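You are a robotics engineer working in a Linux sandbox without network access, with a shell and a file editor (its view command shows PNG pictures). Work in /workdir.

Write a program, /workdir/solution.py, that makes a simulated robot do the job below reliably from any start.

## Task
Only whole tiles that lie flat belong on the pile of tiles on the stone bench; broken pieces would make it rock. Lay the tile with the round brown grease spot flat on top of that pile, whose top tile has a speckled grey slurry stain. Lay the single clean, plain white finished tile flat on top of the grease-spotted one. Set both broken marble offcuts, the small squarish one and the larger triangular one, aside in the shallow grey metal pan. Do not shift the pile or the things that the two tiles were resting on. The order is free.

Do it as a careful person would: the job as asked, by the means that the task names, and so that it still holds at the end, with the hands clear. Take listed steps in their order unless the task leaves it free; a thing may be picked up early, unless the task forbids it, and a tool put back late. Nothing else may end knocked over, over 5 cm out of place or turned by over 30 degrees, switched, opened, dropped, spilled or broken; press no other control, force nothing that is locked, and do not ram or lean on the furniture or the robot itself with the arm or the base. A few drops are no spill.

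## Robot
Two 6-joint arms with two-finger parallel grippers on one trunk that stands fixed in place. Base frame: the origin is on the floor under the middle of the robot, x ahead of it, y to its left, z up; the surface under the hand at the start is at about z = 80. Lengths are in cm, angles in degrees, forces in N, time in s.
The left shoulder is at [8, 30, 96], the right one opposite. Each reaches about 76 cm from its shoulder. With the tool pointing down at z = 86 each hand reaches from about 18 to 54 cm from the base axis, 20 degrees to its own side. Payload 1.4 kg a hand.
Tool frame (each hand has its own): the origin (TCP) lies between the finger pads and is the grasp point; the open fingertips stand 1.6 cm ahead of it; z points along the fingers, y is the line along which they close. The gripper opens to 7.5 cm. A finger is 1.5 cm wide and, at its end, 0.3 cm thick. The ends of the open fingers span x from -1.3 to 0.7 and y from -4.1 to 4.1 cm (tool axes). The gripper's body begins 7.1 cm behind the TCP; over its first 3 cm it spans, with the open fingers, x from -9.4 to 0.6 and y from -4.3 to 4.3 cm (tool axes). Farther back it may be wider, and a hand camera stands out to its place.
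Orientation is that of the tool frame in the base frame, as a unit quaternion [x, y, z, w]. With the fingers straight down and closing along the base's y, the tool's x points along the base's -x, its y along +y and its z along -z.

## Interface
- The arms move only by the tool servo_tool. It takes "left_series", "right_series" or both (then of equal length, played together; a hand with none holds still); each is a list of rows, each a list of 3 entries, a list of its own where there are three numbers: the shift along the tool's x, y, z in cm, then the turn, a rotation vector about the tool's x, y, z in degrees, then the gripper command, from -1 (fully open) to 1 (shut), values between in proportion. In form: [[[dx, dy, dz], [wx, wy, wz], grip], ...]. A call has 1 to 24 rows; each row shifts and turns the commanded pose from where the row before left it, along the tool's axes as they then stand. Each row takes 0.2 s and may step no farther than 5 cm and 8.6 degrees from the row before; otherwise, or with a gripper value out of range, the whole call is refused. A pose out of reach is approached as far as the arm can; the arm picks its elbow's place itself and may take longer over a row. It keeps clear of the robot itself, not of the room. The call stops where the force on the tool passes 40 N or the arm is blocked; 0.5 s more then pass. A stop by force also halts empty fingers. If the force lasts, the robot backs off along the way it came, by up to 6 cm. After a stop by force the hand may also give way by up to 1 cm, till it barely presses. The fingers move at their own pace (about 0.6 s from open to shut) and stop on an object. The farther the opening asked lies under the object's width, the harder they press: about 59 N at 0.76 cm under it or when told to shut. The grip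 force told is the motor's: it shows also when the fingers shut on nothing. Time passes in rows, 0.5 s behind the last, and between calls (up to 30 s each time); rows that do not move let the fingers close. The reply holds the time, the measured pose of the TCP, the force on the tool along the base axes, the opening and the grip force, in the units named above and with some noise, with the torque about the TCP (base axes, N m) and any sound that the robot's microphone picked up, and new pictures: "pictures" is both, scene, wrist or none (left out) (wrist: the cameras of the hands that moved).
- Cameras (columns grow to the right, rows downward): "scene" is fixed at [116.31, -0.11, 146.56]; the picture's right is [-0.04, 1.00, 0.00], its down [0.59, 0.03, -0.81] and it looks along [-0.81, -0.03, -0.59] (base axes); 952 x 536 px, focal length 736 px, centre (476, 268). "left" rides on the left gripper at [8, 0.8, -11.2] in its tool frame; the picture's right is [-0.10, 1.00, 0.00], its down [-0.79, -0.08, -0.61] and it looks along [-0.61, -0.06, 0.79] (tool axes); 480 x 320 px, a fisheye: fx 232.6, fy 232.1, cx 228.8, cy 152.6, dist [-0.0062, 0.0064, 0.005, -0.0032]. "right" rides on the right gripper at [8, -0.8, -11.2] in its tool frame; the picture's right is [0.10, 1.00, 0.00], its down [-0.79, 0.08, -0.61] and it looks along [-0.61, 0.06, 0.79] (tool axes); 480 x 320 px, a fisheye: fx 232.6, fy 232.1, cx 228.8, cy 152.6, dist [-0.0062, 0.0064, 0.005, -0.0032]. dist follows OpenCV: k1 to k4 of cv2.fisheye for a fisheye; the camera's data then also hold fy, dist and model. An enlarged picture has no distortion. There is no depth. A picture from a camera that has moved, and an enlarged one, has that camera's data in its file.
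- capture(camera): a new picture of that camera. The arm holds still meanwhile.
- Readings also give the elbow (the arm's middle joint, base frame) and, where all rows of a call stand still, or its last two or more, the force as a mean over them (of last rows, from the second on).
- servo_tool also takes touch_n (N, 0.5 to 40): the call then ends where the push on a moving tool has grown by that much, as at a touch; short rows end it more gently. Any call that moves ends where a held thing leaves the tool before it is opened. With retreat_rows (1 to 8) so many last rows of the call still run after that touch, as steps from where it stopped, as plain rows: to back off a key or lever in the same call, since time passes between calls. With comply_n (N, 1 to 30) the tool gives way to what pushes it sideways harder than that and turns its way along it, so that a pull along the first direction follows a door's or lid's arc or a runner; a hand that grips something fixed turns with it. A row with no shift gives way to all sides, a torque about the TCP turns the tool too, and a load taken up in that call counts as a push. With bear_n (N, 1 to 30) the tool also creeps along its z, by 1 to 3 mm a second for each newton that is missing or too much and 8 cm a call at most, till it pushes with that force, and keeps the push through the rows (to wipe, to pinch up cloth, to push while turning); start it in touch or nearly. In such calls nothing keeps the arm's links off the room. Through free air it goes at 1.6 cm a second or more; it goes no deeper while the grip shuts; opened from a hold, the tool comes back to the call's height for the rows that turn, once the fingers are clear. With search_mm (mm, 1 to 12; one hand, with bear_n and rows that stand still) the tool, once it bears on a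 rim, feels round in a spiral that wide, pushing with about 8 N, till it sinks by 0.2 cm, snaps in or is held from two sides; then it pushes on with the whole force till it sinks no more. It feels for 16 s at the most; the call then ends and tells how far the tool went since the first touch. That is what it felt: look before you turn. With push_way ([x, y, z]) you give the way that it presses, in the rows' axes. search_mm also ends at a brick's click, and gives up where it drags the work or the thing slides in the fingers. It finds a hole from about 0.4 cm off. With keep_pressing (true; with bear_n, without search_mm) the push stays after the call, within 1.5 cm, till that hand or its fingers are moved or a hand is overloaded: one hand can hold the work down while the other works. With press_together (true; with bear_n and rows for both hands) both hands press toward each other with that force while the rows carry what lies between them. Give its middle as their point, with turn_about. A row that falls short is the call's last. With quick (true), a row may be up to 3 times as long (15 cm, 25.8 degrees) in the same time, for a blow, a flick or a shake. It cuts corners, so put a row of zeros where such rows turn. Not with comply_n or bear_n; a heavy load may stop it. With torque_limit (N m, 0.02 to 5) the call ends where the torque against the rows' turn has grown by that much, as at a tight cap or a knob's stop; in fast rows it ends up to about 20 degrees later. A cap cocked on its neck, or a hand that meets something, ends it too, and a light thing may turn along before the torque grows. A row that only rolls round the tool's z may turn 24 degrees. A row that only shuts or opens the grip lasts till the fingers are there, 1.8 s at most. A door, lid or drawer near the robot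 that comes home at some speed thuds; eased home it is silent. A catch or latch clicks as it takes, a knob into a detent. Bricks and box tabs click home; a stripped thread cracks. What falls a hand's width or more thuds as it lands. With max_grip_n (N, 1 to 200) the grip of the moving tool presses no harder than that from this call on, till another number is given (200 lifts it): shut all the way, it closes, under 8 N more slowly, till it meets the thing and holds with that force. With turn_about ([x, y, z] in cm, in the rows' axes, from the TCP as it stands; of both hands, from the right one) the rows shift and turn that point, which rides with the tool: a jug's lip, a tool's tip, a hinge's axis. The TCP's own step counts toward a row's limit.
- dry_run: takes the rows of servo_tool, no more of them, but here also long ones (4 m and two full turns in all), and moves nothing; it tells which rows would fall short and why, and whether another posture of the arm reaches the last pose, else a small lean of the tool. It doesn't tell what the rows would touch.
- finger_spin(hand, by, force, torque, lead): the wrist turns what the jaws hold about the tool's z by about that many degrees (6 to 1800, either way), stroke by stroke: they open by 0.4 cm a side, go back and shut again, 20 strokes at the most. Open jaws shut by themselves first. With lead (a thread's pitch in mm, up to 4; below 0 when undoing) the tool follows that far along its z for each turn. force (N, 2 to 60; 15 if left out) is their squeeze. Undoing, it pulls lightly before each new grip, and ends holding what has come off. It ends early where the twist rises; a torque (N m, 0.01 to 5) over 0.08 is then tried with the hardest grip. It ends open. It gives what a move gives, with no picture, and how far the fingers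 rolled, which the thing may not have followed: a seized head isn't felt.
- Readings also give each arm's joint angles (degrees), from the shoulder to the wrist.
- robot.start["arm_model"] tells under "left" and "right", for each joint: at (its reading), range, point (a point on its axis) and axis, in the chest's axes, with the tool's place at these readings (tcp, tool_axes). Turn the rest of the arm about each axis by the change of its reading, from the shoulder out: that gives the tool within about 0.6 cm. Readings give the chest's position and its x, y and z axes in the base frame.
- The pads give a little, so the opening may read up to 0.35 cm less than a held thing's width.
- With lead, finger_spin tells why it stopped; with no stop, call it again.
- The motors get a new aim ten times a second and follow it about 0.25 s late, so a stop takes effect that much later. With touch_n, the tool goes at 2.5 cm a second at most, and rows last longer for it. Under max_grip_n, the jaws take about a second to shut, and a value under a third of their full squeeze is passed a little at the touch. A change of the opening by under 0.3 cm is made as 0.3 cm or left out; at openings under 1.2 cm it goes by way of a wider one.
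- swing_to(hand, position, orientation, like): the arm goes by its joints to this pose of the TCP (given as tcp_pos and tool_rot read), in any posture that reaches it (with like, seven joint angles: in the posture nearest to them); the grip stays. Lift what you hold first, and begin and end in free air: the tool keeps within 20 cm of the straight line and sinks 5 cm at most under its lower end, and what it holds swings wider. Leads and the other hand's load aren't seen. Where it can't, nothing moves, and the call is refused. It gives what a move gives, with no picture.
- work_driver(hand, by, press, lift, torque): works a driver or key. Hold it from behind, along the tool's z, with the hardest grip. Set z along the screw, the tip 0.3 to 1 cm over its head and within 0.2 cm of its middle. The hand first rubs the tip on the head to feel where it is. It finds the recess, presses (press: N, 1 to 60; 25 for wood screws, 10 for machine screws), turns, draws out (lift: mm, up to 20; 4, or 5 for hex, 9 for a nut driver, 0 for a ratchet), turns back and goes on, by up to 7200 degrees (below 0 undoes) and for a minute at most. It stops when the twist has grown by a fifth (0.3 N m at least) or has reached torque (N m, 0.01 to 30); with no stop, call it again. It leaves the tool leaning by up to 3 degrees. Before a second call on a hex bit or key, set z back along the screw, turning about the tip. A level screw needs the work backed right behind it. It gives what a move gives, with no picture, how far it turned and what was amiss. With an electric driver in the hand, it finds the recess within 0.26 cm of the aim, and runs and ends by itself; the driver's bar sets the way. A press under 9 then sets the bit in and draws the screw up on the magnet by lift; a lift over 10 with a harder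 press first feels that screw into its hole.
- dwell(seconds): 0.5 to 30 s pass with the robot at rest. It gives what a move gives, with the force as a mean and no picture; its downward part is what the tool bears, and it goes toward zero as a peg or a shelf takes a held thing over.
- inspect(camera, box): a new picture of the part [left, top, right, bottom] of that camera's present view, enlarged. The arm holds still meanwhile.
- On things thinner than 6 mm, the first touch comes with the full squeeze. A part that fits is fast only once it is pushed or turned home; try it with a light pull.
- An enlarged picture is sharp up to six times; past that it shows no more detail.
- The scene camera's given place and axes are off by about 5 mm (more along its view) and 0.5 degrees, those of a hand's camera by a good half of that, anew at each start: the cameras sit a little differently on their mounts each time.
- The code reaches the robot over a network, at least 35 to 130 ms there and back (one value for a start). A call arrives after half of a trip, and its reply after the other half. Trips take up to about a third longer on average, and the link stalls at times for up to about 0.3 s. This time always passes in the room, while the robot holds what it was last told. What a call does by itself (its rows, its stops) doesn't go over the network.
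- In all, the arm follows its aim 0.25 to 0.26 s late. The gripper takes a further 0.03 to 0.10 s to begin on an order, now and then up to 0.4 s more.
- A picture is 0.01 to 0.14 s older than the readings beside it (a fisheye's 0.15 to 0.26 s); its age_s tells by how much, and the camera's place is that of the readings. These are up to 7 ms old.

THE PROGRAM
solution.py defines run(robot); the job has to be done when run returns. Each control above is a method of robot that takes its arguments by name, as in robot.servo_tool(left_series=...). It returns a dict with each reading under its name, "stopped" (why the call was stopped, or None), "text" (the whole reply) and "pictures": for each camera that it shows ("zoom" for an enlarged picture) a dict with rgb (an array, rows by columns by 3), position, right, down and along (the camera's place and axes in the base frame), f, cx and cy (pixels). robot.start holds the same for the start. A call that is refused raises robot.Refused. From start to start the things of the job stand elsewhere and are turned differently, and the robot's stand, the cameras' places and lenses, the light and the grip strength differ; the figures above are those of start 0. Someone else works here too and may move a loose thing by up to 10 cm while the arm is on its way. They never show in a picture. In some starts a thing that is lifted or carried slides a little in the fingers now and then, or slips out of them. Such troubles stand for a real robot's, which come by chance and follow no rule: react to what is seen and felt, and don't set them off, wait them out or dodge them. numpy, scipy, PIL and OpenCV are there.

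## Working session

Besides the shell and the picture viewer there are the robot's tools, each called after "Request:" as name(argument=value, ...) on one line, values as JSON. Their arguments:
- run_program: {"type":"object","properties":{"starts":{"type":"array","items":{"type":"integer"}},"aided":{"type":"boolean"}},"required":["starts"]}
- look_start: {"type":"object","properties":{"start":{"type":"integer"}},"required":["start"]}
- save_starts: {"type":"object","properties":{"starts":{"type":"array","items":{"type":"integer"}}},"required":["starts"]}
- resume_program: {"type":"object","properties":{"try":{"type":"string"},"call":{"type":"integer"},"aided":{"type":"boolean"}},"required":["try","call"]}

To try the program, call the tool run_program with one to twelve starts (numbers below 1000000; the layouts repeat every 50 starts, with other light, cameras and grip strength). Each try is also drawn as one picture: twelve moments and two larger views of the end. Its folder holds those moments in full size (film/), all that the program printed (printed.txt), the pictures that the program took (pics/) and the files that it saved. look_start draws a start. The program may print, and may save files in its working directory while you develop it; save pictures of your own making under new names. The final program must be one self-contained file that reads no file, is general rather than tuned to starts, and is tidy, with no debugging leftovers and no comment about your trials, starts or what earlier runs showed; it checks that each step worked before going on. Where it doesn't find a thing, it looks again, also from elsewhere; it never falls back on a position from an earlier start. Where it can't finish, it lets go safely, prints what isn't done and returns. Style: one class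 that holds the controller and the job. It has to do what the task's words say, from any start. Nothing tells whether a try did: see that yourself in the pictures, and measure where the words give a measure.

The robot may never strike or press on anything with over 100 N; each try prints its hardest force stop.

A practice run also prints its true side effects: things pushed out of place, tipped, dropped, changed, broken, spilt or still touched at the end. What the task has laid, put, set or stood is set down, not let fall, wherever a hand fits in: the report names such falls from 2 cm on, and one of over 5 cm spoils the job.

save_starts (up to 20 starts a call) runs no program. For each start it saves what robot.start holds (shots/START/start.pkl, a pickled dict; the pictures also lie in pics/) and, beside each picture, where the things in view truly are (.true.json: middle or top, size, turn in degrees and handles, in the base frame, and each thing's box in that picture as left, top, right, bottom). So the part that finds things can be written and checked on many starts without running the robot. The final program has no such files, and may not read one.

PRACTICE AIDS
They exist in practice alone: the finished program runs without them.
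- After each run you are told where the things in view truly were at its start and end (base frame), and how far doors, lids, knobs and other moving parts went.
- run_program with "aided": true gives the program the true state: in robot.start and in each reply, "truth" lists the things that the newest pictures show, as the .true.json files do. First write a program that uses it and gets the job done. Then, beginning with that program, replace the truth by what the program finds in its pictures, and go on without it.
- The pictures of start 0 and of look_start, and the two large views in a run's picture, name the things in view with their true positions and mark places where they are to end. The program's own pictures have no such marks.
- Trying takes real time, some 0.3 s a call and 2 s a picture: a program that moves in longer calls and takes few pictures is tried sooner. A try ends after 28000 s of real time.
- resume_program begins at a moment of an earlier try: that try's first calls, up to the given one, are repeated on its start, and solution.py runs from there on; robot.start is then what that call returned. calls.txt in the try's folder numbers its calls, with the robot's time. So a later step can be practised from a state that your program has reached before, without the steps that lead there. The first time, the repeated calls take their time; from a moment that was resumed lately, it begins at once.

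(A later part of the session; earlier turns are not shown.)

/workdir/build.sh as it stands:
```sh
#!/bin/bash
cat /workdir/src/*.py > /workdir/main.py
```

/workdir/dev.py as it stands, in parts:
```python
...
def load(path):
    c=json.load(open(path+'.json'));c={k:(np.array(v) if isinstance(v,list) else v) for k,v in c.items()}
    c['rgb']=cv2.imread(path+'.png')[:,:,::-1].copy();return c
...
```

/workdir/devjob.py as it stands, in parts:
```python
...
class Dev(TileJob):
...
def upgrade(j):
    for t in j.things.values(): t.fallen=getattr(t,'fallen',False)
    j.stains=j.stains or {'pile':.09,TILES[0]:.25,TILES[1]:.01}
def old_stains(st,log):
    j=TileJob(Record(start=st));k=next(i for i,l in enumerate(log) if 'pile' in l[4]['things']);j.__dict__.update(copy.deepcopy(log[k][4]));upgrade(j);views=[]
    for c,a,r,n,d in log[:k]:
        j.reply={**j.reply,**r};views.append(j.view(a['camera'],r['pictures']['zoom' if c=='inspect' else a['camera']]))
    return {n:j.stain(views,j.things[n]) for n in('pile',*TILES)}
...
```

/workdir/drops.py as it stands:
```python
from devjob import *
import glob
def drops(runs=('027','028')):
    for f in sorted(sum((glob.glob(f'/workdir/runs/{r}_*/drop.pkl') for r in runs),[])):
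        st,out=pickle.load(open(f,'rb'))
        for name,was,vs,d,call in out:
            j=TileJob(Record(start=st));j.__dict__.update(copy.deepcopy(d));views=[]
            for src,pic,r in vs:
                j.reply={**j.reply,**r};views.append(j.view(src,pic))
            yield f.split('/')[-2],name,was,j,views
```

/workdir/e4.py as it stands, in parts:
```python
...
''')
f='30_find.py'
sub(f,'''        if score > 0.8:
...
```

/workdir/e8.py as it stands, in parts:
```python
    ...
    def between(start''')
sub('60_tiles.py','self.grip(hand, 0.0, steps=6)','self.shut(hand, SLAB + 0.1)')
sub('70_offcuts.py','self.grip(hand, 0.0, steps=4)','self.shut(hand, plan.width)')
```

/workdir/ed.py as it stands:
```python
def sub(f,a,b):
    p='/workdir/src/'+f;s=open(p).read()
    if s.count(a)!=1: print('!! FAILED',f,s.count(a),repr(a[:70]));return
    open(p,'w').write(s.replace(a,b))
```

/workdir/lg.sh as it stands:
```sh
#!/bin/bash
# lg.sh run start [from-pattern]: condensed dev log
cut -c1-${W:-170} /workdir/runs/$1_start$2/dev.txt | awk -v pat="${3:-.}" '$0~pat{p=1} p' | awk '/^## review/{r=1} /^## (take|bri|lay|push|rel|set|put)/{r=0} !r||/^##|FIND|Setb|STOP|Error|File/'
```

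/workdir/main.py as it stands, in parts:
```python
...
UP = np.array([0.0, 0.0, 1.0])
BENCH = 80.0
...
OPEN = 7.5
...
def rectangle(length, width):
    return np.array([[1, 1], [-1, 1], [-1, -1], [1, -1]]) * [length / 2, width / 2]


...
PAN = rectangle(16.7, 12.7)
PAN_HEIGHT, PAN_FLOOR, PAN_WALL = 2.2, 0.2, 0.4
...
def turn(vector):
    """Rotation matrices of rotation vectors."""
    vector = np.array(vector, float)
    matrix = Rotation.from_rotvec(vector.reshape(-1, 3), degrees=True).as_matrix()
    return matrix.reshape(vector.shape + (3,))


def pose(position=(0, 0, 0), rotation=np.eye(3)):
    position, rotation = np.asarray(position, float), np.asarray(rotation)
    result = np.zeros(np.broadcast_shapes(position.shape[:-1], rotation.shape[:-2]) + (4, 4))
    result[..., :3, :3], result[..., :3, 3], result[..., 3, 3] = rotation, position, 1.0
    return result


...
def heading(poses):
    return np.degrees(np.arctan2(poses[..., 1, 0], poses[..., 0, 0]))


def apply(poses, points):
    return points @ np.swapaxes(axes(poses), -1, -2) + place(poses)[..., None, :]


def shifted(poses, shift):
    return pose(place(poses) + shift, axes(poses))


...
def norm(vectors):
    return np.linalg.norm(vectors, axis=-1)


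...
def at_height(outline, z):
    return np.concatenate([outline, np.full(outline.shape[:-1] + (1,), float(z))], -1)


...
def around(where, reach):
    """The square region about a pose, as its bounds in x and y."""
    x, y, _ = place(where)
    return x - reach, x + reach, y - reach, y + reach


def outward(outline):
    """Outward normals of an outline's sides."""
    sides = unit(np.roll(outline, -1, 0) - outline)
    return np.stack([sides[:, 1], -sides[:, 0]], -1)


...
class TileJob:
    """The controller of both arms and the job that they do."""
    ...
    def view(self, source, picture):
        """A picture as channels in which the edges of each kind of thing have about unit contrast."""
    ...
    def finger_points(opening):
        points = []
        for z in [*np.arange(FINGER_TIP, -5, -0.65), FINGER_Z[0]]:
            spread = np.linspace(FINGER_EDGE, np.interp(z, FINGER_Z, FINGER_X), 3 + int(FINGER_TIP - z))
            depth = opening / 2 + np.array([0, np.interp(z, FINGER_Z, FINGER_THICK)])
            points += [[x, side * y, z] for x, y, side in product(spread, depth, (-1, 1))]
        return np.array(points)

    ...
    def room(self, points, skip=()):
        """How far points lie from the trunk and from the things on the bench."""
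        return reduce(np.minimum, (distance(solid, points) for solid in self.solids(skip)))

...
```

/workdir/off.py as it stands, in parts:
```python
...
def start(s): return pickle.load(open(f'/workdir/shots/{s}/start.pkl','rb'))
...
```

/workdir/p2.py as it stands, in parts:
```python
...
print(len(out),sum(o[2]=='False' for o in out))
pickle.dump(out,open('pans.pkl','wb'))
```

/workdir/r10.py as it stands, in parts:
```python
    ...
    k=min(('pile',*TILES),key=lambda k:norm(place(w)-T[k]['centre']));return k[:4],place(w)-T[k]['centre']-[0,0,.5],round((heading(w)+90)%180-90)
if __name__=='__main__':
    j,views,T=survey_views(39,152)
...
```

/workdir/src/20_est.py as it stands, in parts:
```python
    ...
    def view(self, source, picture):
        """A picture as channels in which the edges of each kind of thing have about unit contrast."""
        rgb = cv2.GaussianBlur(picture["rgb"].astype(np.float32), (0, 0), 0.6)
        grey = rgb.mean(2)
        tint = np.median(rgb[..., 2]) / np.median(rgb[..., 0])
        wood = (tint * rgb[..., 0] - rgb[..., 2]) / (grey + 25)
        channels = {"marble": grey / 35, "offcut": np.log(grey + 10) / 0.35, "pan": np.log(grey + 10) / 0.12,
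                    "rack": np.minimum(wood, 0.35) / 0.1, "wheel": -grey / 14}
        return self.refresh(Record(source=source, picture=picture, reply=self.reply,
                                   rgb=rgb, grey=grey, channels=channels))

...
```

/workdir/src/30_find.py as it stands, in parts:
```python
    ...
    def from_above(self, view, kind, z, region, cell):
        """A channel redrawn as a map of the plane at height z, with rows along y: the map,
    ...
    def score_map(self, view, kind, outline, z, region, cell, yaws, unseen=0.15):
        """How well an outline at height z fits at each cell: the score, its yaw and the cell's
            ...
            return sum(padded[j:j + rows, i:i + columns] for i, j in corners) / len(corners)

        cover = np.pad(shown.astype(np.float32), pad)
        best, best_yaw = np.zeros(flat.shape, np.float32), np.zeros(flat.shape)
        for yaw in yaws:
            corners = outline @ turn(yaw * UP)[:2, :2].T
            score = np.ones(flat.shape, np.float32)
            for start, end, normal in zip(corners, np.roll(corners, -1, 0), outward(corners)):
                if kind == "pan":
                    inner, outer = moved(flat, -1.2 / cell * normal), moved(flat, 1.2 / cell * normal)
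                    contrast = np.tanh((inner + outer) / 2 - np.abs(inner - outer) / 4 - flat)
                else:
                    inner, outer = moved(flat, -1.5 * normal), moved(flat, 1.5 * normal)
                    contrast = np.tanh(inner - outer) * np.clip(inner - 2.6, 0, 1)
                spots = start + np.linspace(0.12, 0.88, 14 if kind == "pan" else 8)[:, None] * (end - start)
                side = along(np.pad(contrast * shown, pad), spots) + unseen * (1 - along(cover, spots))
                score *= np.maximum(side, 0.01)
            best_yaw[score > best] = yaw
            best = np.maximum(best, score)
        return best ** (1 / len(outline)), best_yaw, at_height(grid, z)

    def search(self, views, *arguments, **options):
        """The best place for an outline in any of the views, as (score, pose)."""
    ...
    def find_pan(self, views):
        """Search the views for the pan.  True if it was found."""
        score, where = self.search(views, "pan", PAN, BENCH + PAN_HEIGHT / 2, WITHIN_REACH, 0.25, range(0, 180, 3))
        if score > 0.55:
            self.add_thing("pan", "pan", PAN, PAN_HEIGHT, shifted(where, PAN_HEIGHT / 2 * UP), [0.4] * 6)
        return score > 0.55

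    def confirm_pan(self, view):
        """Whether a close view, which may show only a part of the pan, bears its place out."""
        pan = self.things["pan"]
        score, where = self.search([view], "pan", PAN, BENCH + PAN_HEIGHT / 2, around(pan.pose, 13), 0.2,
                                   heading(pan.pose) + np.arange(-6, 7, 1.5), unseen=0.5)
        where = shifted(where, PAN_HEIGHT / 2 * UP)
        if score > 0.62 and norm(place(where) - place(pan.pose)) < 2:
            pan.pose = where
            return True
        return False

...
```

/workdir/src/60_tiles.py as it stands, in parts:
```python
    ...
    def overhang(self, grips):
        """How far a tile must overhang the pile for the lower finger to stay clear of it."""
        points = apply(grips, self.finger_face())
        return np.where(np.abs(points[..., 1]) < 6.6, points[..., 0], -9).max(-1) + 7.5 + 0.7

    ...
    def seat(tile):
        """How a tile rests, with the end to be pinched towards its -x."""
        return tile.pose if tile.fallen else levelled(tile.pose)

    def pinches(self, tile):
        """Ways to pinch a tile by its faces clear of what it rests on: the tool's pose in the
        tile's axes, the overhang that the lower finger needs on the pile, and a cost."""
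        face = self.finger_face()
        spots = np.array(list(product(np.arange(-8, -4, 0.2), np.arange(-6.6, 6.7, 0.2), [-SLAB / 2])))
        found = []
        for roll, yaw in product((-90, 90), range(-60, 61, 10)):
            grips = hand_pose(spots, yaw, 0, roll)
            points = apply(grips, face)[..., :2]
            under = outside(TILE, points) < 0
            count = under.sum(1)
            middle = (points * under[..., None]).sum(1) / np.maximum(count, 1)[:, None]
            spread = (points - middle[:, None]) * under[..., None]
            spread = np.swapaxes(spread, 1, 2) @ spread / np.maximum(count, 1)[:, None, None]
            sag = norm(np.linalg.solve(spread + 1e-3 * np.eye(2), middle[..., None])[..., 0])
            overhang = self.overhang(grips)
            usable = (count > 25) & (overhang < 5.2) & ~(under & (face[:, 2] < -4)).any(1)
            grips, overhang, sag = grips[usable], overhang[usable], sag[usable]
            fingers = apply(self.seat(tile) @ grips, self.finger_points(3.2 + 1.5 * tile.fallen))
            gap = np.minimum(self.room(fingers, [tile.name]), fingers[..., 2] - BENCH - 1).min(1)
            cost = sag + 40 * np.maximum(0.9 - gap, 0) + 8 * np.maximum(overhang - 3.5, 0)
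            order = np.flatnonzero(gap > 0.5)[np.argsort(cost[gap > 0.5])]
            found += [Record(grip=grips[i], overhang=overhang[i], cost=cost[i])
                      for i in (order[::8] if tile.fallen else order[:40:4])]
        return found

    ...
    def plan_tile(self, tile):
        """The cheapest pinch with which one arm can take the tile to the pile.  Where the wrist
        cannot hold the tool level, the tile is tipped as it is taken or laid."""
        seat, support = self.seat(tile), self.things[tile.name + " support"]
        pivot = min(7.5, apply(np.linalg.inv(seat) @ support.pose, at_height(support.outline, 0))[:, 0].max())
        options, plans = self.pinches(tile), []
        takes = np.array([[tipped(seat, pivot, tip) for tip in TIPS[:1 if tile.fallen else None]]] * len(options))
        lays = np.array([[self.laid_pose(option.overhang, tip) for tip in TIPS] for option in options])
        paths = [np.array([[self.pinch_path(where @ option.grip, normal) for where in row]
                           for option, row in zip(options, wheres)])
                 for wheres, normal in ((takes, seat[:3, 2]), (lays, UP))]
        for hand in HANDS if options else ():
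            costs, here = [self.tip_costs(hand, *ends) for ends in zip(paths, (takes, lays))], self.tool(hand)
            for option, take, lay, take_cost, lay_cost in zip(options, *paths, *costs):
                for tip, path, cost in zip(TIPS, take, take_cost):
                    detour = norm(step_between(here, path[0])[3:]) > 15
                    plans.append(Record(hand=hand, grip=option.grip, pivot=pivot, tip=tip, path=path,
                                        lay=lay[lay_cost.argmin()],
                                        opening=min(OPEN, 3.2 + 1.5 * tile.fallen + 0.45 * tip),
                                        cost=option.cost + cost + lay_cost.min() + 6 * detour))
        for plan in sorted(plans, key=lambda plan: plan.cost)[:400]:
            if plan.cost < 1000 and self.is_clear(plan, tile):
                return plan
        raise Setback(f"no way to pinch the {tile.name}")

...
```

```bash
cd /workdir && cat > p3.py <<'E'
from devjob import *
D=pickle.load(open('pans.pkl','rb'))
def mk(o):
    d,call,res,cam,r,dd,st,sc=o
    j=Dev(Record(start={**st,'pictures':{'scene':{**sc,'rgb':np.zeros((536,952,3),np.uint8)}}}));j.draw=False
    j.__dict__.update(copy.deepcopy(dd));j.reply={**st,**r};upgrade(j)
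    return j,j.view(cam,r['pictures'][cam])
if __name__=='__main__':
    ims=[]
    for o in D:
        try: j,v=mk(o)
        except Exception as e: print(o[0],o[1],'ERR',e);continue
        T=j.T['pan'];tp=pose([*T['centre'][:2],82.2],turn((T['yaw']-90)*UP))
        flat,grid,shown=j.from_above(v,'pan',82.2,around(tp,13),0.1)
        im=np.clip((np.exp(flat*.12)-10)*1.3,0,255).astype(np.uint8);im=cv2.cvtColor(im,cv2.COLOR_GRAY2BGR);im[~shown]=im[~shown]//3+np.array([40,0,0],np.uint8)
        for p in apply(tp,at_height(PAN,0)): cv2.circle(im,tuple(int(x) for x in (p[:2]-grid[0,0])/.1),2,(0,255,0),-1)
        cv2.putText(im,f'{o[0][6:]} {o[1]} {o[2][0]}',(2,12),0,.4,(0,255,255))
        ims.append(im[:260,:260])
    print(len(ims));ims=ims[-28:]
    while len(ims)%7: ims.append(ims[0]*0)
    cv2.imwrite('p1.png',np.vstack([np.hstack(ims[i:i+7]) for i in range(0,len(ims),7)]))
E
timeout 300 python p3.py
```

```text
runs/020_start61 289 ERR 'left'
runs/030_start102 87 ERR 'left'
runs/030_start102 129 ERR 'left'
runs/030_start105 94 ERR 'left'
runs/030_start105 317 ERR 'left'
runs/030_start107 62 ERR 'left'
runs/030_start33 95 ERR 'left'
runs/030_start33 270 ERR 'left'
runs/030_start34 62 ERR 'left'
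runs/030_start34 100 ERR 'left'
runs/030_start35 92 ERR 'left'
runs/030_start35 133 ERR 'left'
runs/030_start36 61 ERR 'left'
runs/030_start36 271 ERR 'left'
runs/030_start37 87 ERR 'left'
runs/030_start37 455 ERR 'left'
runs/030_start38 61 ERR 'left'
runs/030_start38 106 ERR 'left'
runs/030_start39 59 ERR 'left'
runs/030_start39 98 ERR 'left'
runs/032_start107 259 ERR 'left'
runs/033_start107 273 ERR 'left'
runs/033_start107 370 ERR 'left'
runs/034_start107 535 ERR 'left'
runs/035_start107 328 ERR 'left'
runs/035_start107 400 ERR 'left'
runs/036_start0 178 ERR 'left'
runs/036_start0 243 ERR 'left'
runs/037_start0 178 ERR 'left'
runs/037_start0 358 ERR 'left'
runs/038_start4 199 ERR 'left'
runs/038_start4 248 ERR 'left'
runs/039_start151 57 ERR 'left'
runs/039_start151 99 ERR 'left'
runs/039_start152 146 ERR 'left'
runs/039_start152 348 ERR 'left'
runs/039_start153 59 ERR 'left'
runs/039_start153 79 ERR 'left'
runs/039_start153 115 ERR 'left'
runs/039_start153 314 ERR 'left'
runs/039_start153 433 ERR 'left'
runs/039_start155 60 ERR 'left'
runs/039_start155 103 ERR 'left'
runs/039_start158 95 ERR 'left'
runs/039_start158 273 ERR 'left'
runs/039_start159 61 ERR 'left'
runs/039_start159 102 ERR 'left'
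runs/039_start161 114 ERR 'left'
runs/039_start161 308 ERR 'left'
runs/039_start164 61 ERR 'left'
runs/039_start164 265 ERR 'left'
0Traceback (most recent call last):
  File "/workdir/p3.py", line 21, in <module>
    cv2.imwrite('p1.png',np.vstack([np.hstack(ims[i:i+7]) for i in range(0,len(ims),7)]))
                         ~~~~~~~~~^^^^^^^^^^^^^^^^^^^^^^^^^^^^^^^^^^^^^^^^^^^^^^^^^^^^^^
    return _nx.concatenate(arrs, 0, dtype=dtype, casting=casting)
           ~~~~~~~~~~~~~~~^^^^^^^^^^^^^^^^^^^^^^^^^^^^^^^^^^^^^^^
ValueError: need at least one array to concatenate
```

```bash
cd /workdir && python - <<'E'
s=open('p3.py').read()
s=s.replace("j=Dev(Record(start={**st,'pictures':{'scene':{**sc,'rgb':np.zeros((536,952,3),np.uint8)}}}));j.draw=False","j=Dev(Record(start=S0));j.draw=False;j.scene=sc").replace("def mk(o)","S0=start(2)\ndef mk(o)")
open('p3.py','w').write(s)
E
timeout 300 python p3.py | tail -3
```

```text
51
```

View /workdir/p1.png

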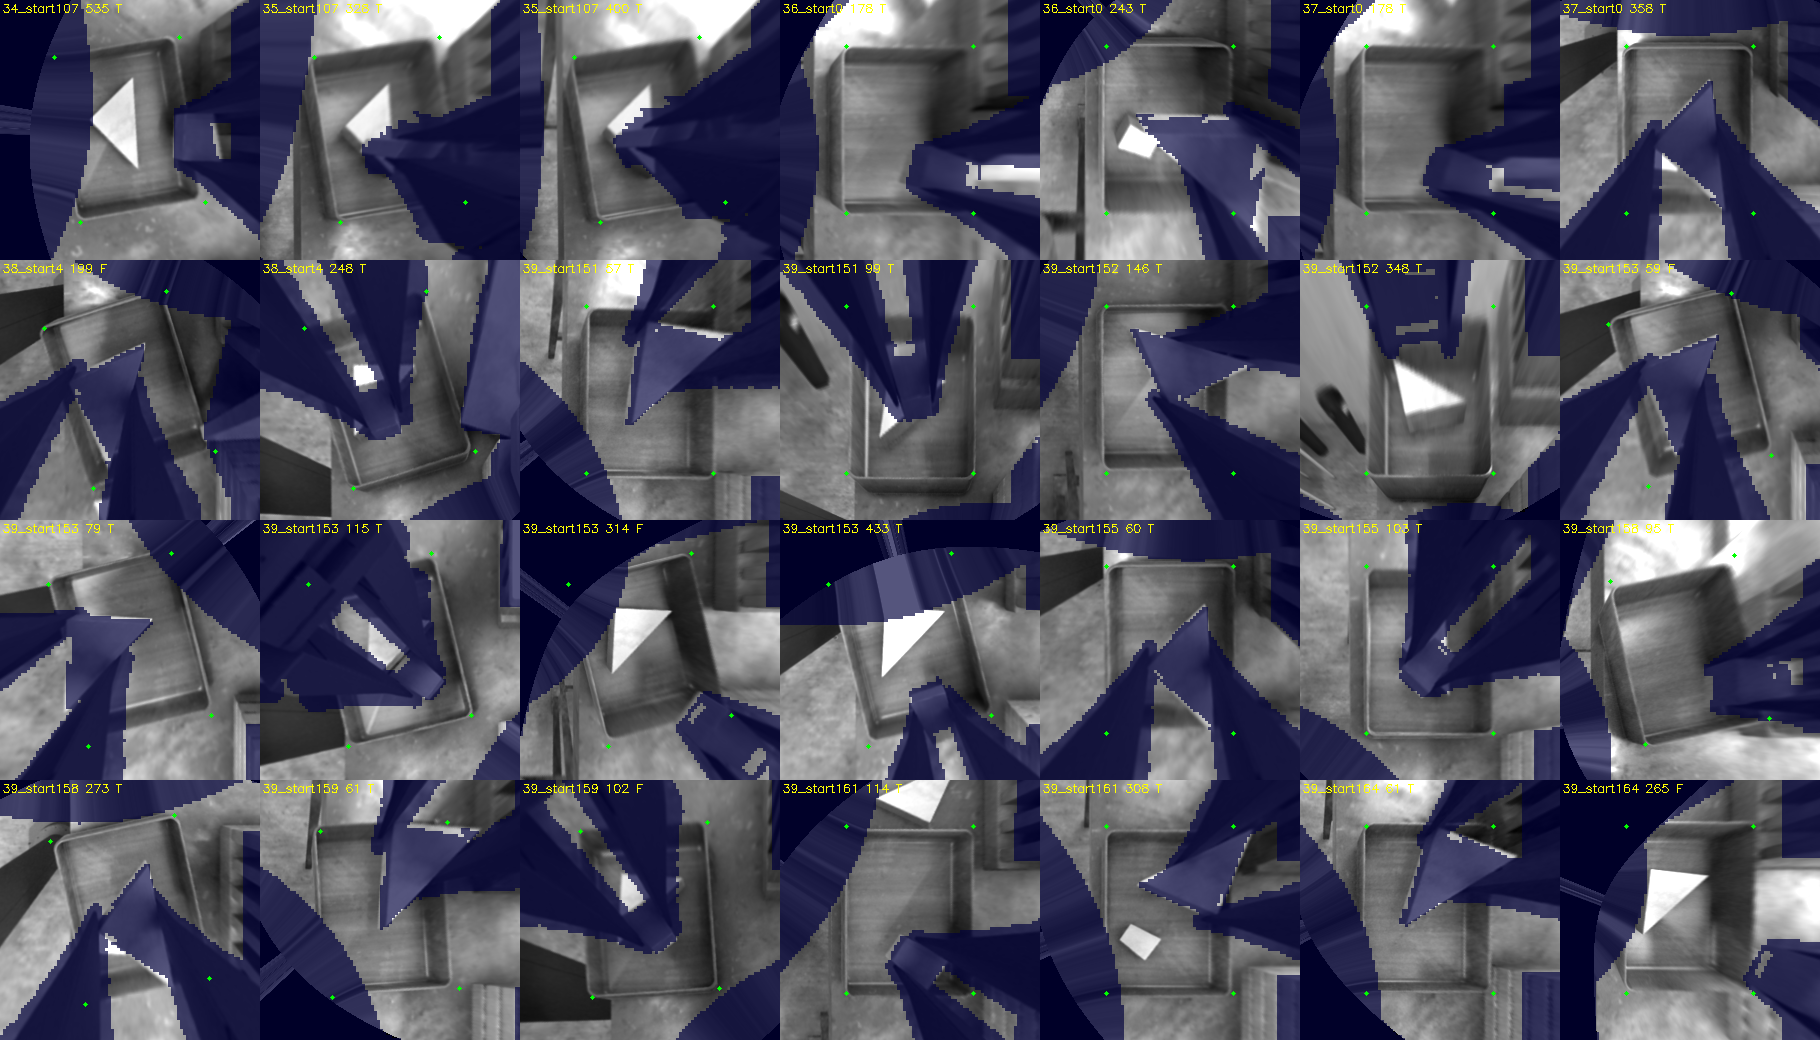

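```bash
cd /workdir && cat > p4.py <<'E'
from p3 import *
def smap(self, view, mode, outline, z, region, cell, yaws, unseen, off=1.5,k=1):
    flat, grid, shown = self.from_above(view, 'pan', z, region, cell)
    flat = cv2.GaussianBlur(flat, (0, 0), 0.7)
    pad = int(norm(outline).max() / cell) + 3
    rows, columns = flat.shape
    def moved(image, step):
        matrix = np.float32([[1, 0, -step[0]], [0, 1, -step[1]]])
        return cv2.warpAffine(image, matrix, (columns, rows), borderMode=cv2.BORDER_REPLICATE)
    def along(padded, spots):
        corners = np.round(spots / cell).astype(int) + pad
        return sum(padded[j:j + rows, i:i + columns] for i, j in corners) / len(corners)
    cover = np.pad(shown.astype(np.float32), pad)
    best, best_yaw = np.zeros(flat.shape, np.float32), np.zeros(flat.shape)
    for yaw in yaws:
        corners = outline @ turn(yaw * UP)[:2, :2].T
        score = np.ones(flat.shape, np.float32)
        for start, end, normal in zip(corners, np.roll(corners, -1, 0), outward(corners)):
            inner, outer = moved(flat, -off * normal), moved(flat, off * normal)
            if mode=='abs': contrast=np.tanh(k*(np.abs(inner-flat)+np.abs(outer-flat)))
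            elif mode=='max': contrast=np.tanh(k*(flat-np.minimum(inner,outer)))
            elif mode=='ridge': contrast=np.tanh(k*(2*flat-inner-outer))
            elif mode=='mix': contrast=np.tanh(k*(flat-np.minimum(inner,outer)+.3*(flat-np.maximum(inner,outer))))
            spots = start + np.linspace(0.12, 0.88, 14)[:, None] * (end - start)
            side = along(np.pad(contrast * shown, pad), spots) + unseen * (1 - along(cover, spots))
            score *= np.maximum(side, 0.01)
        best_yaw[score > best] = yaw
        best = np.maximum(best, score)
    return best ** (1 / len(outline)), best_yaw, at_height(grid, z)
JV=[mk(o) for o in D]
def ev(name,f):
    res=[]
    for (j,v),o in zip(JV,D):
        pan=j.things['pan'];sc,yw,pl=f(j,v,around(pan.pose,13),heading(pan.pose)+np.arange(-6,7,1.5))
        i=np.unravel_index(sc.argmax(),sc.shape);d=norm(pl[...,:2]-j.T['pan']['centre'][:2])
        res.append((d[i],sc[d<2].max(),sc[d>2.5].max()))
    r=np.array(res);ok=r[:,0]<2
    print(name,'hit',ok.sum(),'/',len(r),'err',np.percentile(r[ok,0],[50,90,100]),'true',np.percentile(r[:,1],[0,5,20,50]),'false',np.percentile(r[:,2],[50,80,95,100]),'miss',np.flatnonzero(~ok))
if __name__=='__main__':
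    ev('band',lambda j,v,R,Y:j.score_map(v,'pan',PAN,81.1,R,.2,Y,unseen=.5))
    for mode,off,k,un,sz in [('abs',1.5,1,.5,.2),('max',1.5,1,.5,.2),('max',2,1,.5,.2),('ridge',1.5,1,.5,.2),('mix',1.5,1,.5,.2),('mix',2,1,.5,.2),('max',2,1,.4,.2),('max',2,1,.5,0),('max',2,1,.5,.4)]:
        ev((mode,off,k,un,sz),lambda j,v,R,Y:smap(j,v,mode,rectangle(16.7-sz,12.7-sz),82.2,R,.2,Y,un,off,k))
E
timeout 500 python p4.py
```

```text
band hit 45 / 51 err [0.87 1.23 1.36] true [0.49 0.53 0.64 0.72] false [0.58 0.6  0.61 0.62] miss [ 5 30 36 39 46 50]
('abs', 1.5, 1, 0.5, 0.2) hit 51 / 51 err [0.68 1.06 1.26] true [0.72 0.76 0.79 0.84] false [0.74 0.77 0.83 0.83] miss []
('max', 1.5, 1, 0.5, 0.2) hit 51 / 51 err [0.5  0.78 1.33] true [0.68 0.71 0.74 0.77] false [0.67 0.7  0.71 0.75] miss []
('max', 2, 1, 0.5, 0.2) hit 51 / 51 err [0.53 0.79 1.42] true [0.71 0.73 0.75 0.8 ] false [0.69 0.73 0.75 0.78] miss []
('ridge', 1.5, 1, 0.5, 0.2) hit 35 / 51 err [0.5  0.68 1.33] true [0.41 0.44 0.54 0.65] false [0.57 0.6  0.62 0.66] miss [ 3  4 10 11 12 27 28 29 30 31 32 36 46 47 49 50]
('mix', 1.5, 1, 0.5, 0.2) hit 51 / 51 err [0.5  0.74 1.33] true [0.64 0.67 0.7  0.76] false [0.62 0.66 0.68 0.7 ] miss []
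('mix', 2, 1, 0.5, 0.2) hit 51 / 51 err [0.5  0.79 1.61] true [0.67 0.68 0.72 0.78] false [0.65 0.69 0.72 0.73] miss []
('max', 2, 1, 0.4, 0.2) hit 51 / 51 err [0.54 0.78 1.42] true [0.65 0.68 0.71 0.77] false [0.64 0.68 0.73 0.75] miss []
('max', 2, 1, 0.5, 0) hit 51 / 51 err [0.5  0.79 1.52] true [0.66 0.73 0.75 0.79] false [0.69 0.71 0.74 0.76] miss []
('max', 2, 1, 0.5, 0.4) hit 51 / 51 err [0.52 0.79 1.31] true [0.68 0.71 0.74 0.79] false [0.68 0.72 0.76 0.78] miss []
```

```bash
cd /workdir && cp -r src src_bak7 && cat ed.py && python - <<'E'
from ed import sub
sub('30_find.py','''                if kind == "pan":
                    inner, outer = moved(flat, -1.2 / cell * normal), moved(flat, 1.2 / cell * normal)
                    contrast = np.tanh((inner + outer) / 2 - np.abs(inner - outer) / 4 - flat)
                else:
                    inner, outer = moved(flat, -1.5 * normal), moved(flat, 1.5 * normal)
                    contrast = np.tanh(inner - outer) * np.clip(inner - 2.6, 0, 1)
                spots = start + np.linspace(0.12, 0.88, 14 if kind == "pan" else 8)[:, None] * (end - start)
''','''                step = normal * (1.2 / cell if kind == "pan" else 1.5)
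                inner, outer = moved(flat, -step), moved(flat, step)
                if kind == "pan":
                    contrast = np.tanh((inner + outer) / 2 - np.abs(inner - outer) / 4 - flat)
                elif kind == "rim":
                    contrast = np.tanh(flat - np.minimum(inner, outer))
                else:
                    contrast = np.tanh(inner - outer) * np.clip(inner - 2.6, 0, 1)
                spots = start + np.linspace(0.12, 0.88, 8 if kind == "marble" else 14)[:, None] * (end - start)
''')
sub('30_find.py','''        """Search the views for the pan.  True if it was found."""''','''        """Search the views for the pan, whose walls show as dark bands.  True if it was found."""''')
sub('30_find.py','''        """Whether a close view, which may show only a part of the pan, bears its place out."""
        pan = self.things["pan"]
        score, where = self.search([view], "pan", PAN, BENCH + PAN_HEIGHT / 2, around(pan.pose, 13), 0.2,
                                   heading(pan.pose) + np.arange(-6, 7, 1.5), unseen=0.5)
        where = shifted(where, PAN_HEIGHT / 2 * UP)
''','''        """Whether a close view, which may show only a part of the pan's rim, bears its place out."""
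        pan = self.things["pan"]
        score, where = self.search([view], "rim", PAN, BENCH + PAN_HEIGHT, around(pan.pose, 13), 0.2,
                                   heading(pan.pose) + np.arange(-6, 7, 1.5), unseen=0.5)
''')
sub('20_est.py','''        wood = (tint * rgb[..., 0] - rgb[..., 2]) / (grey + 25)
        channels = {"marble": grey / 35, "offcut": np.log(grey + 10) / 0.35, "pan": np.log(grey + 10) / 0.12,
''','''        wood, shade = (tint * rgb[..., 0] - rgb[..., 2]) / (grey + 25), np.log(grey + 10)
        channels = {"marble": grey / 35, "offcut": shade / 0.35, "pan": shade / 0.12, "rim": shade / 0.12,
''')
E
./build.sh && cat > p5.py <<'E'
from p3 import *
ok=0;neg=0;n=0;rng=np.random.default_rng(0)
for o in D:
    j,v=mk(o);p=j.things['pan'].pose.copy()
    ok+=TileJob.confirm_pan(j,v)
    for k in range(3):
        a=rng.uniform(0,6.3);j.things['pan'].pose=shifted(p,rng.uniform(3.5,10)*np.array([np.cos(a),np.sin(a),0]));n+=1
        neg+=TileJob.confirm_pan(j,v)
print('confirmed',ok,'of',len(D),'; wrongly confirmed',neg,'of',n)
E
timeout 400 python p5.py
```

```text
def sub(f,a,b):
    p='/workdir/src/'+f;s=open(p).read()
    if s.count(a)!=1: print('!! FAILED',f,s.count(a),repr(a[:70]));return
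    open(p,'w').write(s.replace(a,b))
confirmed 50 of 51 ; wrongly confirmed 0 of 153
```

```bash
cd /workdir && cat r8.py; cat tum5.py; W=150 ./lg.sh 039 159 "take_tile" | cut -c1-150 | head -70
```

```text
from devjob import *
run,s=int(sys.argv[1]),int(sys.argv[2]);log=logged(run,s)[1]
c=[l[3] for l in log][int(sys.argv[3])]
j,v=snap(run,s,c);name=TILES[int(sys.argv[4])];t=j.things[name];print(c,t.fallen,j.err(t),'\n',t.pose)
for k,x in j.things.items(): print(k,place(x.pose),heading(x.pose).round(),j.err(x))
o=j.pinches(t);print(len(o),'pinches')
cnt=Counter()
f0=TileJob.is_clear
def f(self,plan,tile):
    st=[(self.along(plan.path), plan.opening), (self.along(plan.lay[1:]), 4.0),(self.between(plan.path[2], shifted(plan.path[2], 5 * UP), 3), SLAB)]
    r=[(round(self.leeway(plan.hand,p).min(),1),round(self.clearance(plan.hand,p,op,[tile.name]).min(),1)) for p,op in st]
    cnt['n']+=1
    if cnt['n']<25: print(plan.hand,round(plan.cost),place(plan.grip),plan.path[2][:3,2],plan.path[2][:3,0],np.array(r).ravel())
    return f0(self,plan,tile)
TileJob.is_clear=f
try: p=j.plan_tile(t);print('PLAN')
except Setback as e: print(e,cnt)
from tum2 import sweeps,cen
from drops import *
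def fix(j):
    j.last_places={}
    upgrade(j)
def rep(tag,j,name,T,t):
    if name not in j.things: print(tag,'NOT FOUND');return
    th=j.things[name];tl=np.degrees(np.arccos(abs(th.pose[2,2])))
    print(tag,'tilt',min(T['tilt'],180-T['tilt']),'%.0f'%tl,th.fallen,'score %.3f'%j.sc,cen(th.pose)-T['centre'],'%.0fs'%(time.process_time()-t),end=' ');t=time.process_time()
    try:
        p=j.plan_tile(th) if name in TILES else j.plan_offcut(th)
        print(p.hand,'cost %.0f'%p.cost,'at',place(p.grip),'dir',p.path[-1][:3,2],'%.0fs'%(time.process_time()-t),flush=True)
    except Setback as e: print('NO PLAN','%.0fs'%(time.process_time()-t),flush=True)
f0=TileJob.fit_slab
def f(self,*a):
    r=f0(self,*a);self.sc=r[0];return r
TileJob.fit_slab=f;TileJob.sc=0
if __name__=='__main__':
  if 'o' in sys.argv[1]:
    for k,(j,views,n) in enumerate(sweeps(30,107)):
        if k>5: break
        fix(j);name='small offcut';T=j.T[name];t=time.process_time();j.things.pop(name,None);j.last_places[name]=pose(np.array(T['centre'])+[3,-2,0])
        j.find_offcut(name,views);rep(n,j,name,T,t)
  if 't' in sys.argv[1]:
    for k,(tag,name,was,j,views) in enumerate(drops()):
        if len(sys.argv)>2 and k%2!=int(sys.argv[2]): continue
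        fix(j);t=time.process_time();j.last_places[name]=was;j.find_tile(name,views);rep(tag[4:]+name[:4],j,name,j.T[name],t)
## take_tile 126 t=152 ['grease-spotted tile']
 reach left call 128 [ 30.  44. 102.] miss [ 0.03 -0.04 -0.14 -0.1   0.12  0.1 ] F [-5.9, -2.8, -3.9] w 3.96
 reach right call 130 [42.45 -5.97 95.92] miss [-0.05 -0.01  0.03  0.03 -0.37  0.15] F [-1.2, -1.0, -0.3] w 4.3
 obs 131 r d0.4 grea 0.74 [-0.16 -0.32 -0.19]/0.3 | pile 1.00 [-0.26 -0.19 -0.24]/0.2
 obs 131 r d0.0 rack 0.80 [-0.15 -0.75 -0.07]/0.4
 obs 131 r d0.0 tria 0.96 [ 0.21  0.08 -0.17]/0.1
 obs 131 r d0.0 smal 1.00 [-0.64 -0.16 -0.18]/0.0
 reach right call 133 [42.45 -5.97 87.92] miss [ 0.02  0.   -0.08  0.06  0.1   0.05] F [0.5, 2.0, 1.5] w 4.3
 obs 134 r d0.1 grea 0.92 [-0.16 -0.31 -0.19]/0.3
 obs 134 r d0.0 rack 0.90 [-0.15 -0.74 -0.06]/0.4
 obs 134 r d0.0 tria 1.00 [ 0.22  0.08 -0.16]/0.0
 obs 134 r d0.0 smal 0.93 [-0.63 -0.16 -0.17]/0.0
 reach right call 135 [43.93 -6.   87.84] miss [-0.02  0.04  0.04  0.3   0.05 -0.26] F [-2.4, -3.0, 3.6] w 4.3
 reach right call 136 [45.44 -5.98 87.88] miss [ 0.03 -0.02  0.07 -0.01 -0.06 -0.2 ] F [-2.6, -3.1, 2.3] w 4.3
 reach right call 137 [46.95 -5.95 87.92] miss [ 0.02 -0.08  0.02  0.14 -0.17  0.07] F [-1.7, -1.5, 4.5] w 4.3
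 obs 138 r d0.0 grea 0.92 [-0.16 -0.31 -0.19]/0.3
 obs 138 r d0.0 rack 1.00 [-0.15 -0.72 -0.06]/0.4
 grip right call 143 1.1 -> 1.12 0.6 moved [-0.03  0.03 -0.61 -1.15  1.14  0.26] F [-1.4, 0.1, 1.3]
 grip right call 144 0.0 -> 0.98 51.0 moved [ 0.06  0.01  0.33  0.58 -0.79  0.21] F [-2.3, -0.3, 1.5]
 bear right call 145 1.0 moved [ 0.02  0.08  0.12  0.34 -0.37 -0.18] F [-1.2, -2.0, -2.0] 51.0
## lay_tile 145 t=184 ['grease-spotted tile']
 reach right call 147 [47.01 -5.92 94.52] miss [-0.07  0.09 -0.09  0.22  0.13  0.17] F [4.2, 3.2, -8.1] w 0.98
 obs 148 s  grea 1.00 [ 0.26 -0.31  0.09]/0.1 tilt 4.5/2
 obs 149 r d0.1 rack 0.84 [-0.15 -0.7  -0.06]/0.4
 obs 149 r d0.0 grea 0.31 [ 0.29 -0.37  0.07]/0.1 tilt 4.5/2
 obs 149 r d0.1 smal 0.93 [-0.63 -0.16 -0.18]/0.1
   STOPPED 150 stopped in row 5 (right hand): the held thing left the tool; the commanded pose is now the measured one
Setback: the right hand was stopped: stopped in row 5 (right hand): the held thing left the tool; the commanded pose is now the measured one
## review 151 t=190 []
FIND pan 178 9 True [-0.05 -0.7   0.  ]/1.0
FIND slab 178 4 0.258 [52.55 -0.57 84.97] [ 0.03  0.77 -0.64]
FIND grease-spotted tile 178 9 True [-0.56 -0.75  0.49]/0.9 tilt 50.5/132
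## bring 178 t=220 ['grease-spotted tile']
## take_tile 178 t=220 ['grease-spotted tile']
 reach left call 180 [40.51  1.78 96.01] miss [-0.14  0.06  0.02 -0.12 -0.04 -0.  ] F [3.5, -6.1, 0.6] w 4.66
 obs 181 l d0.4 fini 0.89 [-0.53 -0.14 -0.15]/0.2 | pile 0.93 [-0.36 -0.39 -0.26]/1.1 | grea 0.66 [-0.4  -0.59  0.28]/-0.8 tilt 49.0/132
 obs 181 l d0.0 rack 0.72 [-0.26 -0.76 -0.03]/0.3
 obs 181 l d0.0 wheel 0.97 [-0.56 -0.15 -0.12]/0.4
Setback: no way to pinch the grease-spotted tile
## review 182 t=242 []
FIND pan 207 9 True [-1.05 -0.2   0.  ]/1.0
## bring 207 t=266 ['grease-spotted tile']
## take_tile 207 t=266 ['grease-spotted tile']
Setback: no way to pinch the grease-spotted tile
## review 208 t=275 []
FIND pan 233 9 True [ 0.2 -0.7  0. ]/-2.0
## bring 233 t=300 ['grease-spotted tile']
## take_tile 233 t=300 ['grease-spotted tile']
Setback: no way to pinch the grease-spotted tile
## review 234 t=308 []
FIND pan 256 8 True [-1.05 -0.7   0.  ]/-2.0
## bring 256 t=329 ['grease-spotted tile']
## take_tile 256 t=329 ['grease-spotted tile']
Setback: no way to pinch the grease-spotted tile
## review 257 t=337 []
FIND pan 279 8 True [ 0.2 -0.7  0. ]/-2.0
## bring 279 t=358 ['grease-spotted tile']
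## take_tile 279 t=358 ['grease-spotted tile']
Setback: no way to pinch the grease-spotted tile
## review 280 t=367 []
FIND pan 305 9 True [-0.8 -0.2  0. ]/1.0
## bring 305 t=392 ['grease-spotted tile']
## take_tile 305 t=392 ['grease-spotted tile']
Setback: no way to pinch the grease-spotted tile
## review 306 t=400 []
FIND pan 331 9 True [ 0.2 -0.7  0. ]/-2.0
## bring 331 t=424 ['grease-spotted tile']
## take_tile 331 t=424 ['grease-spotted tile']
Setback: no way to pinch the grease-spotted tile
## review 332 t=432 []
```

```bash
cd /workdir && timeout 300 python r8.py 39 159 -1 0 2>&1 | cut -c1-170; ls runs/039_start159/film | head -20
```

```text
357 True [-0.44 -0.22  0.15]/2.3 tilt 49.0/132 
 [[ 1.   -0.04 -0.01 52.66]
 [ 0.02  0.66 -0.75 -0.8 ]
 [ 0.04  0.75  0.66 85.28]
 [ 0.    0.    0.    1.  ]]
grease-spotted tile support [ 53.72 -15.75  86.82] 0.0 [-0.28 -0.75 -0.01]/0.2
finished tile support [50.95 32.68 92.15] 0.0 [-0.55 -0.22 -0.12]/0.4
finished tile [50.84 32.32 93.32] 0.0 [-0.56 -0.18 -0.18]/0.4
pile [53.61  9.86 90.72] -0.0 [-0.39 -0.34 -0.28]/0.8
pan [34.5 -4.5 82.2] 84.0 [ 0.2 -0.7  0. ]/-2.0
triangular offcut [32.72 -5.99 81.25] 134.0 [ 0.22 -0.09 -0.15]/0.2
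small offcut [35.86 -1.36 81.22] -134.0 [-0.64 -0.36 -0.18]/0.4
grease-spotted tile [52.66 -0.8  85.28] 1.0 [-0.44 -0.22  0.15]/2.3 tilt 49.0/132
8 pinches
right 90 [-7.6  1.8 -0.5] [ 0.99 -0.09 -0.1 ] [-0.13 -0.65 -0.75] [14.5 -1.9  2.1  0.8 15.7 -0.2]
left 90 [-7.6  0.8 -0.5] [ 0.95 -0.2  -0.22] [-0.3  -0.62 -0.72] [18.6 -2.  10.8  1.4 22.3 -0.4]
right 92 [-8.   2.4 -0.5] [1.   0.02 0.04] [ 0.04 -0.66 -0.75] [ 6.8 -2.8  7.   0.7  9.3 -1.3]
left 107 [-7.6  0.4 -0.5] [ 0.89 -0.31 -0.35] [-0.46 -0.58 -0.67] [30.8 -0.6 13.4  1.4 34.7  0.8]
left 115 [-8.   0.8 -0.5] [ 0.95 -0.2  -0.22] [-0.3  -0.62 -0.72] [18.2 -2.  10.9  1.4 22.  -0.4]
right 116 [-8.   1.4 -0.5] [ 0.99 -0.09 -0.1 ] [-0.13 -0.65 -0.75] [14.3 -2.2  2.2  0.8 15.5 -0.5]
left 130 [-8.   0.8 -0.5] [ 0.89 -0.31 -0.35] [-0.46 -0.58 -0.67] [30.9 -0.5 13.3  1.5 34.8  1. ]
no way to pinch the grease-spotted tile Counter({'n': 7})
00_0s.png
01_21s.png
02_51s.png
03_84s.png
04_113s.png
05_137s.png
06_181s.png
07_220s.png
08_267s.png
09_347s.png
10_415s.png
11_462s.png
```

View /workdir/runs/039_start159/film/09_347s.png

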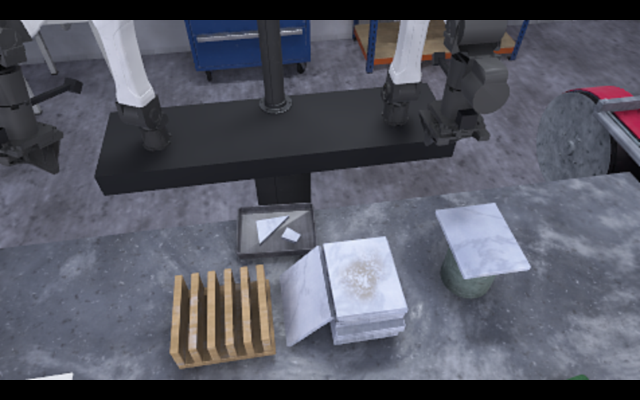

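```bash
cd /workdir && python - <<'E'
from ed import sub
sub('60_tiles.py','''        tile's axes, the overhang that the lower finger needs on the pile, and a cost."""''','''        tile's axes, the opening, the overhang that the lower finger needs on the pile, and a cost.
        A fallen tile's pose is less sure, so the wider opening is the better one for it."""''')
sub('60_tiles.py','''            fingers = apply(self.seat(tile) @ grips, self.finger_points(3.2 + 1.5 * tile.fallen))
            gap = np.minimum(self.room(fingers, [tile.name]), fingers[..., 2] - BENCH - 1).min(1)
            cost = sag + 40 * np.maximum(0.9 - gap, 0) + 8 * np.maximum(overhang - 3.5, 0)
            order = np.flatnonzero(gap > 0.5)[np.argsort(cost[gap > 0.5])]
            found += [Record(grip=grips[i], overhang=overhang[i], cost=cost[i])
                      for i in (order[::8] if tile.fallen else order[:40:4])]
''','''            for opening, penalty in ((4.7, 0), (3.2, 60)) if tile.fallen else ((3.2, 0),):
                fingers = apply(self.seat(tile) @ grips, self.finger_points(opening))
                gap = np.minimum(self.room(fingers, [tile.name]), fingers[..., 2] - BENCH - 1).min(1)
                cost = penalty + sag + 40 * np.maximum(0.9 - gap, 0) + 8 * np.maximum(overhang - 3.5, 0)
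                order = np.flatnonzero(gap > 0.5)[np.argsort(cost[gap > 0.5])]
                found += [Record(grip=grips[i], opening=opening, overhang=overhang[i], cost=cost[i])
                          for i in (order[::len(order) // 16 + 1] if tile.fallen else order[:40:4])]
''')
sub('60_tiles.py','''                                        lay=lay[lay_cost.argmin()],
                                        opening=min(OPEN, 3.2 + 1.5 * tile.fallen + 0.45 * tip),
''','''                                        lay=lay[lay_cost.argmin()], opening=min(OPEN, option.opening + 0.45 * tip),
''')
E
./build.sh; timeout 300 python r8.py 39 159 -1 0 2>&1 | cut -c1-170 | tail -28; (timeout 500 python tum5.py t 0 > t0.txt 2>&1 & timeout 500 python tum5.py t 1 > t1.txt 2>&1; wait); cat t0.txt t1.txt | cut -c1-150
```

```text
small offcut [35.86 -1.36 81.22] -134.0 [-0.64 -0.36 -0.18]/0.4
grease-spotted tile [52.66 -0.8  85.28] 1.0 [-0.44 -0.22  0.15]/2.3 tilt 49.0/132
116 pinches
right 90 [-7.6  1.8 -0.5] [ 0.99 -0.09 -0.1 ] [-0.13 -0.65 -0.75] [14.5 -1.9  2.1  0.8 15.7 -0.2]
right 90 [-7.6  1.6 -0.5] [ 0.99 -0.09 -0.1 ] [-0.13 -0.65 -0.75] [14.6 -2.1  2.1  0.8 15.8 -0.4]
left 90 [-7.6  0.8 -0.5] [ 0.95 -0.2  -0.22] [-0.3  -0.62 -0.72] [18.6 -2.  10.8  1.4 22.3 -0.4]
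right 90 [-7.6  1.4 -0.5] [ 0.99 -0.09 -0.1 ] [-0.13 -0.65 -0.75] [14.7 -2.2  2.2  0.8 16.  -0.5]
left 91 [-7.6  0.6 -0.5] [ 0.95 -0.2  -0.22] [-0.3  -0.62 -0.72] [18.4 -2.1 10.9  1.4 22.2 -0.5]
right 92 [-8.   2.4 -0.5] [1.   0.02 0.04] [ 0.04 -0.66 -0.75] [ 6.8 -2.8  7.   0.7  9.3 -1.3]
right 94 [-7.8  1.6 -0.5] [ 0.99 -0.09 -0.1 ] [-0.13 -0.65 -0.75] [14.4 -2.1  2.1  0.8 15.6 -0.4]
left 98 [-7.8  0.8 -0.5] [ 0.95 -0.2  -0.22] [-0.3  -0.62 -0.72] [18.4 -2.  10.8  1.4 22.2 -0.4]
right 98 [-6.6  1.8 -0.5] [1.   0.02 0.04] [ 0.04 -0.66 -0.75] [ 7.2 -2.5  7.3  0.7  9.7 -1.5]
right 99 [-7.8  1.4 -0.5] [ 0.99 -0.09 -0.1 ] [-0.13 -0.65 -0.75] [14.5 -2.2  2.2  0.8 15.7 -0.5]
right 99 [-7.8  1.8 -0.5] [ 0.99 -0.09 -0.1 ] [-0.13 -0.65 -0.75] [14.3 -1.9  2.1  0.8 15.5 -0.2]
left 103 [-7.8  0.6 -0.5] [ 0.95 -0.2  -0.22] [-0.3  -0.62 -0.72] [18.3 -2.2 11.   1.4 22.  -0.6]
right 107 [-7.   1.8 -0.5] [1.   0.02 0.04] [ 0.04 -0.66 -0.75] [ 6.8 -2.5  7.3  0.7  9.2 -1.7]
left 107 [-7.6  0.4 -0.5] [ 0.89 -0.31 -0.35] [-0.46 -0.58 -0.67] [30.8 -0.6 13.4  1.4 34.7  0.8]
left 107 [-7.6  0.2 -0.5] [ 0.89 -0.31 -0.35] [-0.46 -0.58 -0.67] [30.6 -0.7 13.5  1.4 34.5  0.8]
left 108 [-7.8  0.  -0.5] [ 0.89 -0.31 -0.35] [-0.46 -0.58 -0.67] [30.3 -0.9 13.6  1.4 34.1  0.7]
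left 108 [-7.8  0.2 -0.5] [ 0.89 -0.31 -0.35] [-0.46 -0.58 -0.67] [30.5 -0.8 13.6  1.4 34.3  0.8]
right 108 [-7.4  2.2 -0.5] [1.   0.02 0.04] [ 0.04 -0.66 -0.75] [ 7.1 -2.7  7.1  0.7  9.5 -1.4]
right 109 [-7.4  2.4 -0.5] [1.   0.02 0.04] [ 0.04 -0.66 -0.75] [ 7.5 -2.8  7.   0.7  9.9 -1.3]
right 110 [-8.   1.6 -0.5] [ 0.99 -0.09 -0.1 ] [-0.13 -0.65 -0.75] [14.2 -2.1  2.1  0.8 15.4 -0.4]
left 113 [-7.8  0.4 -0.5] [ 0.89 -0.31 -0.35] [-0.46 -0.58 -0.67] [30.7 -0.7 13.5  1.4 34.5  0.9]
left 113 [-7.8 -0.2 -0.5] [ 0.89 -0.31 -0.35] [-0.46 -0.58 -0.67] [30.1 -1.  13.7  1.4 33.9  0.6]
left 115 [-8.   0.8 -0.5] [ 0.95 -0.2  -0.22] [-0.3  -0.62 -0.72] [18.2 -2.  10.9  1.4 22.  -0.4]
right 116 [-8.   1.8 -0.5] [ 0.99 -0.09 -0.1 ] [-0.13 -0.65 -0.75] [14.1 -2.   2.1  0.8 15.3 -0.2]
no way to pinch the grease-spotted tile Counter({'n': 85})
start0grea tilt 40 0 False score 0.000 [ 1.14 12.28  7.09] 2s left cost 123 at [-6.4 -6.  -0.5] dir [1. 0. 0.] 3s
start1grea tilt 67 0 False score 0.000 [3.78 9.61 5.09] 2s NO PLAN 3s
start16grea tilt 41 0 False score 0.000 [ 3.04 13.9   6.6 ] 2s NO PLAN 3s
start22grea tilt 61 0 False score 0.000 [0.1  9.74 5.46] 2s right cost 73 at [-7.8  4.6 -0.5] dir [1.   0.07 0.  ] 3s
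start3grea tilt 33 0 False score 0.000 [ 2.16 11.52  6.74] 2s left cost 121 at [-6.4 -6.  -0.5] dir [1. 0. 0.] 3s
start30grea tilt 51 0 False score 0.000 [ 4.32 10.98  5.48] 2s left cost 141 at [-6.4  6.  -0.5] dir [ 1.    0.   -0.04] 3s
start33grea tilt 33 0 False score 0.000 [ 1.83 12.44  5.83] 2s NO PLAN 3s
start4grea tilt 33 0 False score 0.000 [ 0.7  10.8   6.47] 2s left cost 79 at [-6.4 -5.6 -0.5] dir [1. 0. 0.] 3s
start6grea tilt 32 0 False score 0.000 [ 2.38 13.    6.27] 2s NO PLAN 3s
start0fini tilt 7 6 True score 0.386 [-0.18  0.07 -0.13] 8s NO PLAN 4s
start1fini tilt 65 66 True score 0.223 [  5.39 -24.06   0.31] 8s left cost 35 at [-7.2  4.2 -0.5] dir [ 0.67 -0.33 -0.67] 5s
start16fini tilt 41 43 True score 0.192 [-0.41  0.54  0.25] 8s NO PLAN 5s
start22fini tilt 42 40 True score 0.270 [-0.46  0.45 -0.13] 8s left cost 17 at [-6.4 -3.8 -0.5] dir [ 0.98  0.13 -0.11] 5s
start3fini tilt 40 40 True score 0.319 [ 0.05 -0.1   0.16] 8s NO PLAN 5s
start30fini tilt 0 0 True score 0.326 [ 0.16 -0.27  0.05] 8s NO PLAN 4s
start33fini tilt 0 0 True score 0.342 [-0.52 -0.08  0.05] 8s NO PLAN 4s
start4fini tilt 66 65 True score 0.241 [-0.39 -0.04  0.06] 8s left cost 99 at [-7.4 -6.  -0.5] dir [ 0.37 -0.25 -0.9 ] 5s
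start6fini tilt 59 59 True score 0.253 [ 0.18 -0.08  0.05] 8s right cost 66 at [-5.8 -6.  -0.5] dir [ 0.89  0.21 -0.41] 5s
```

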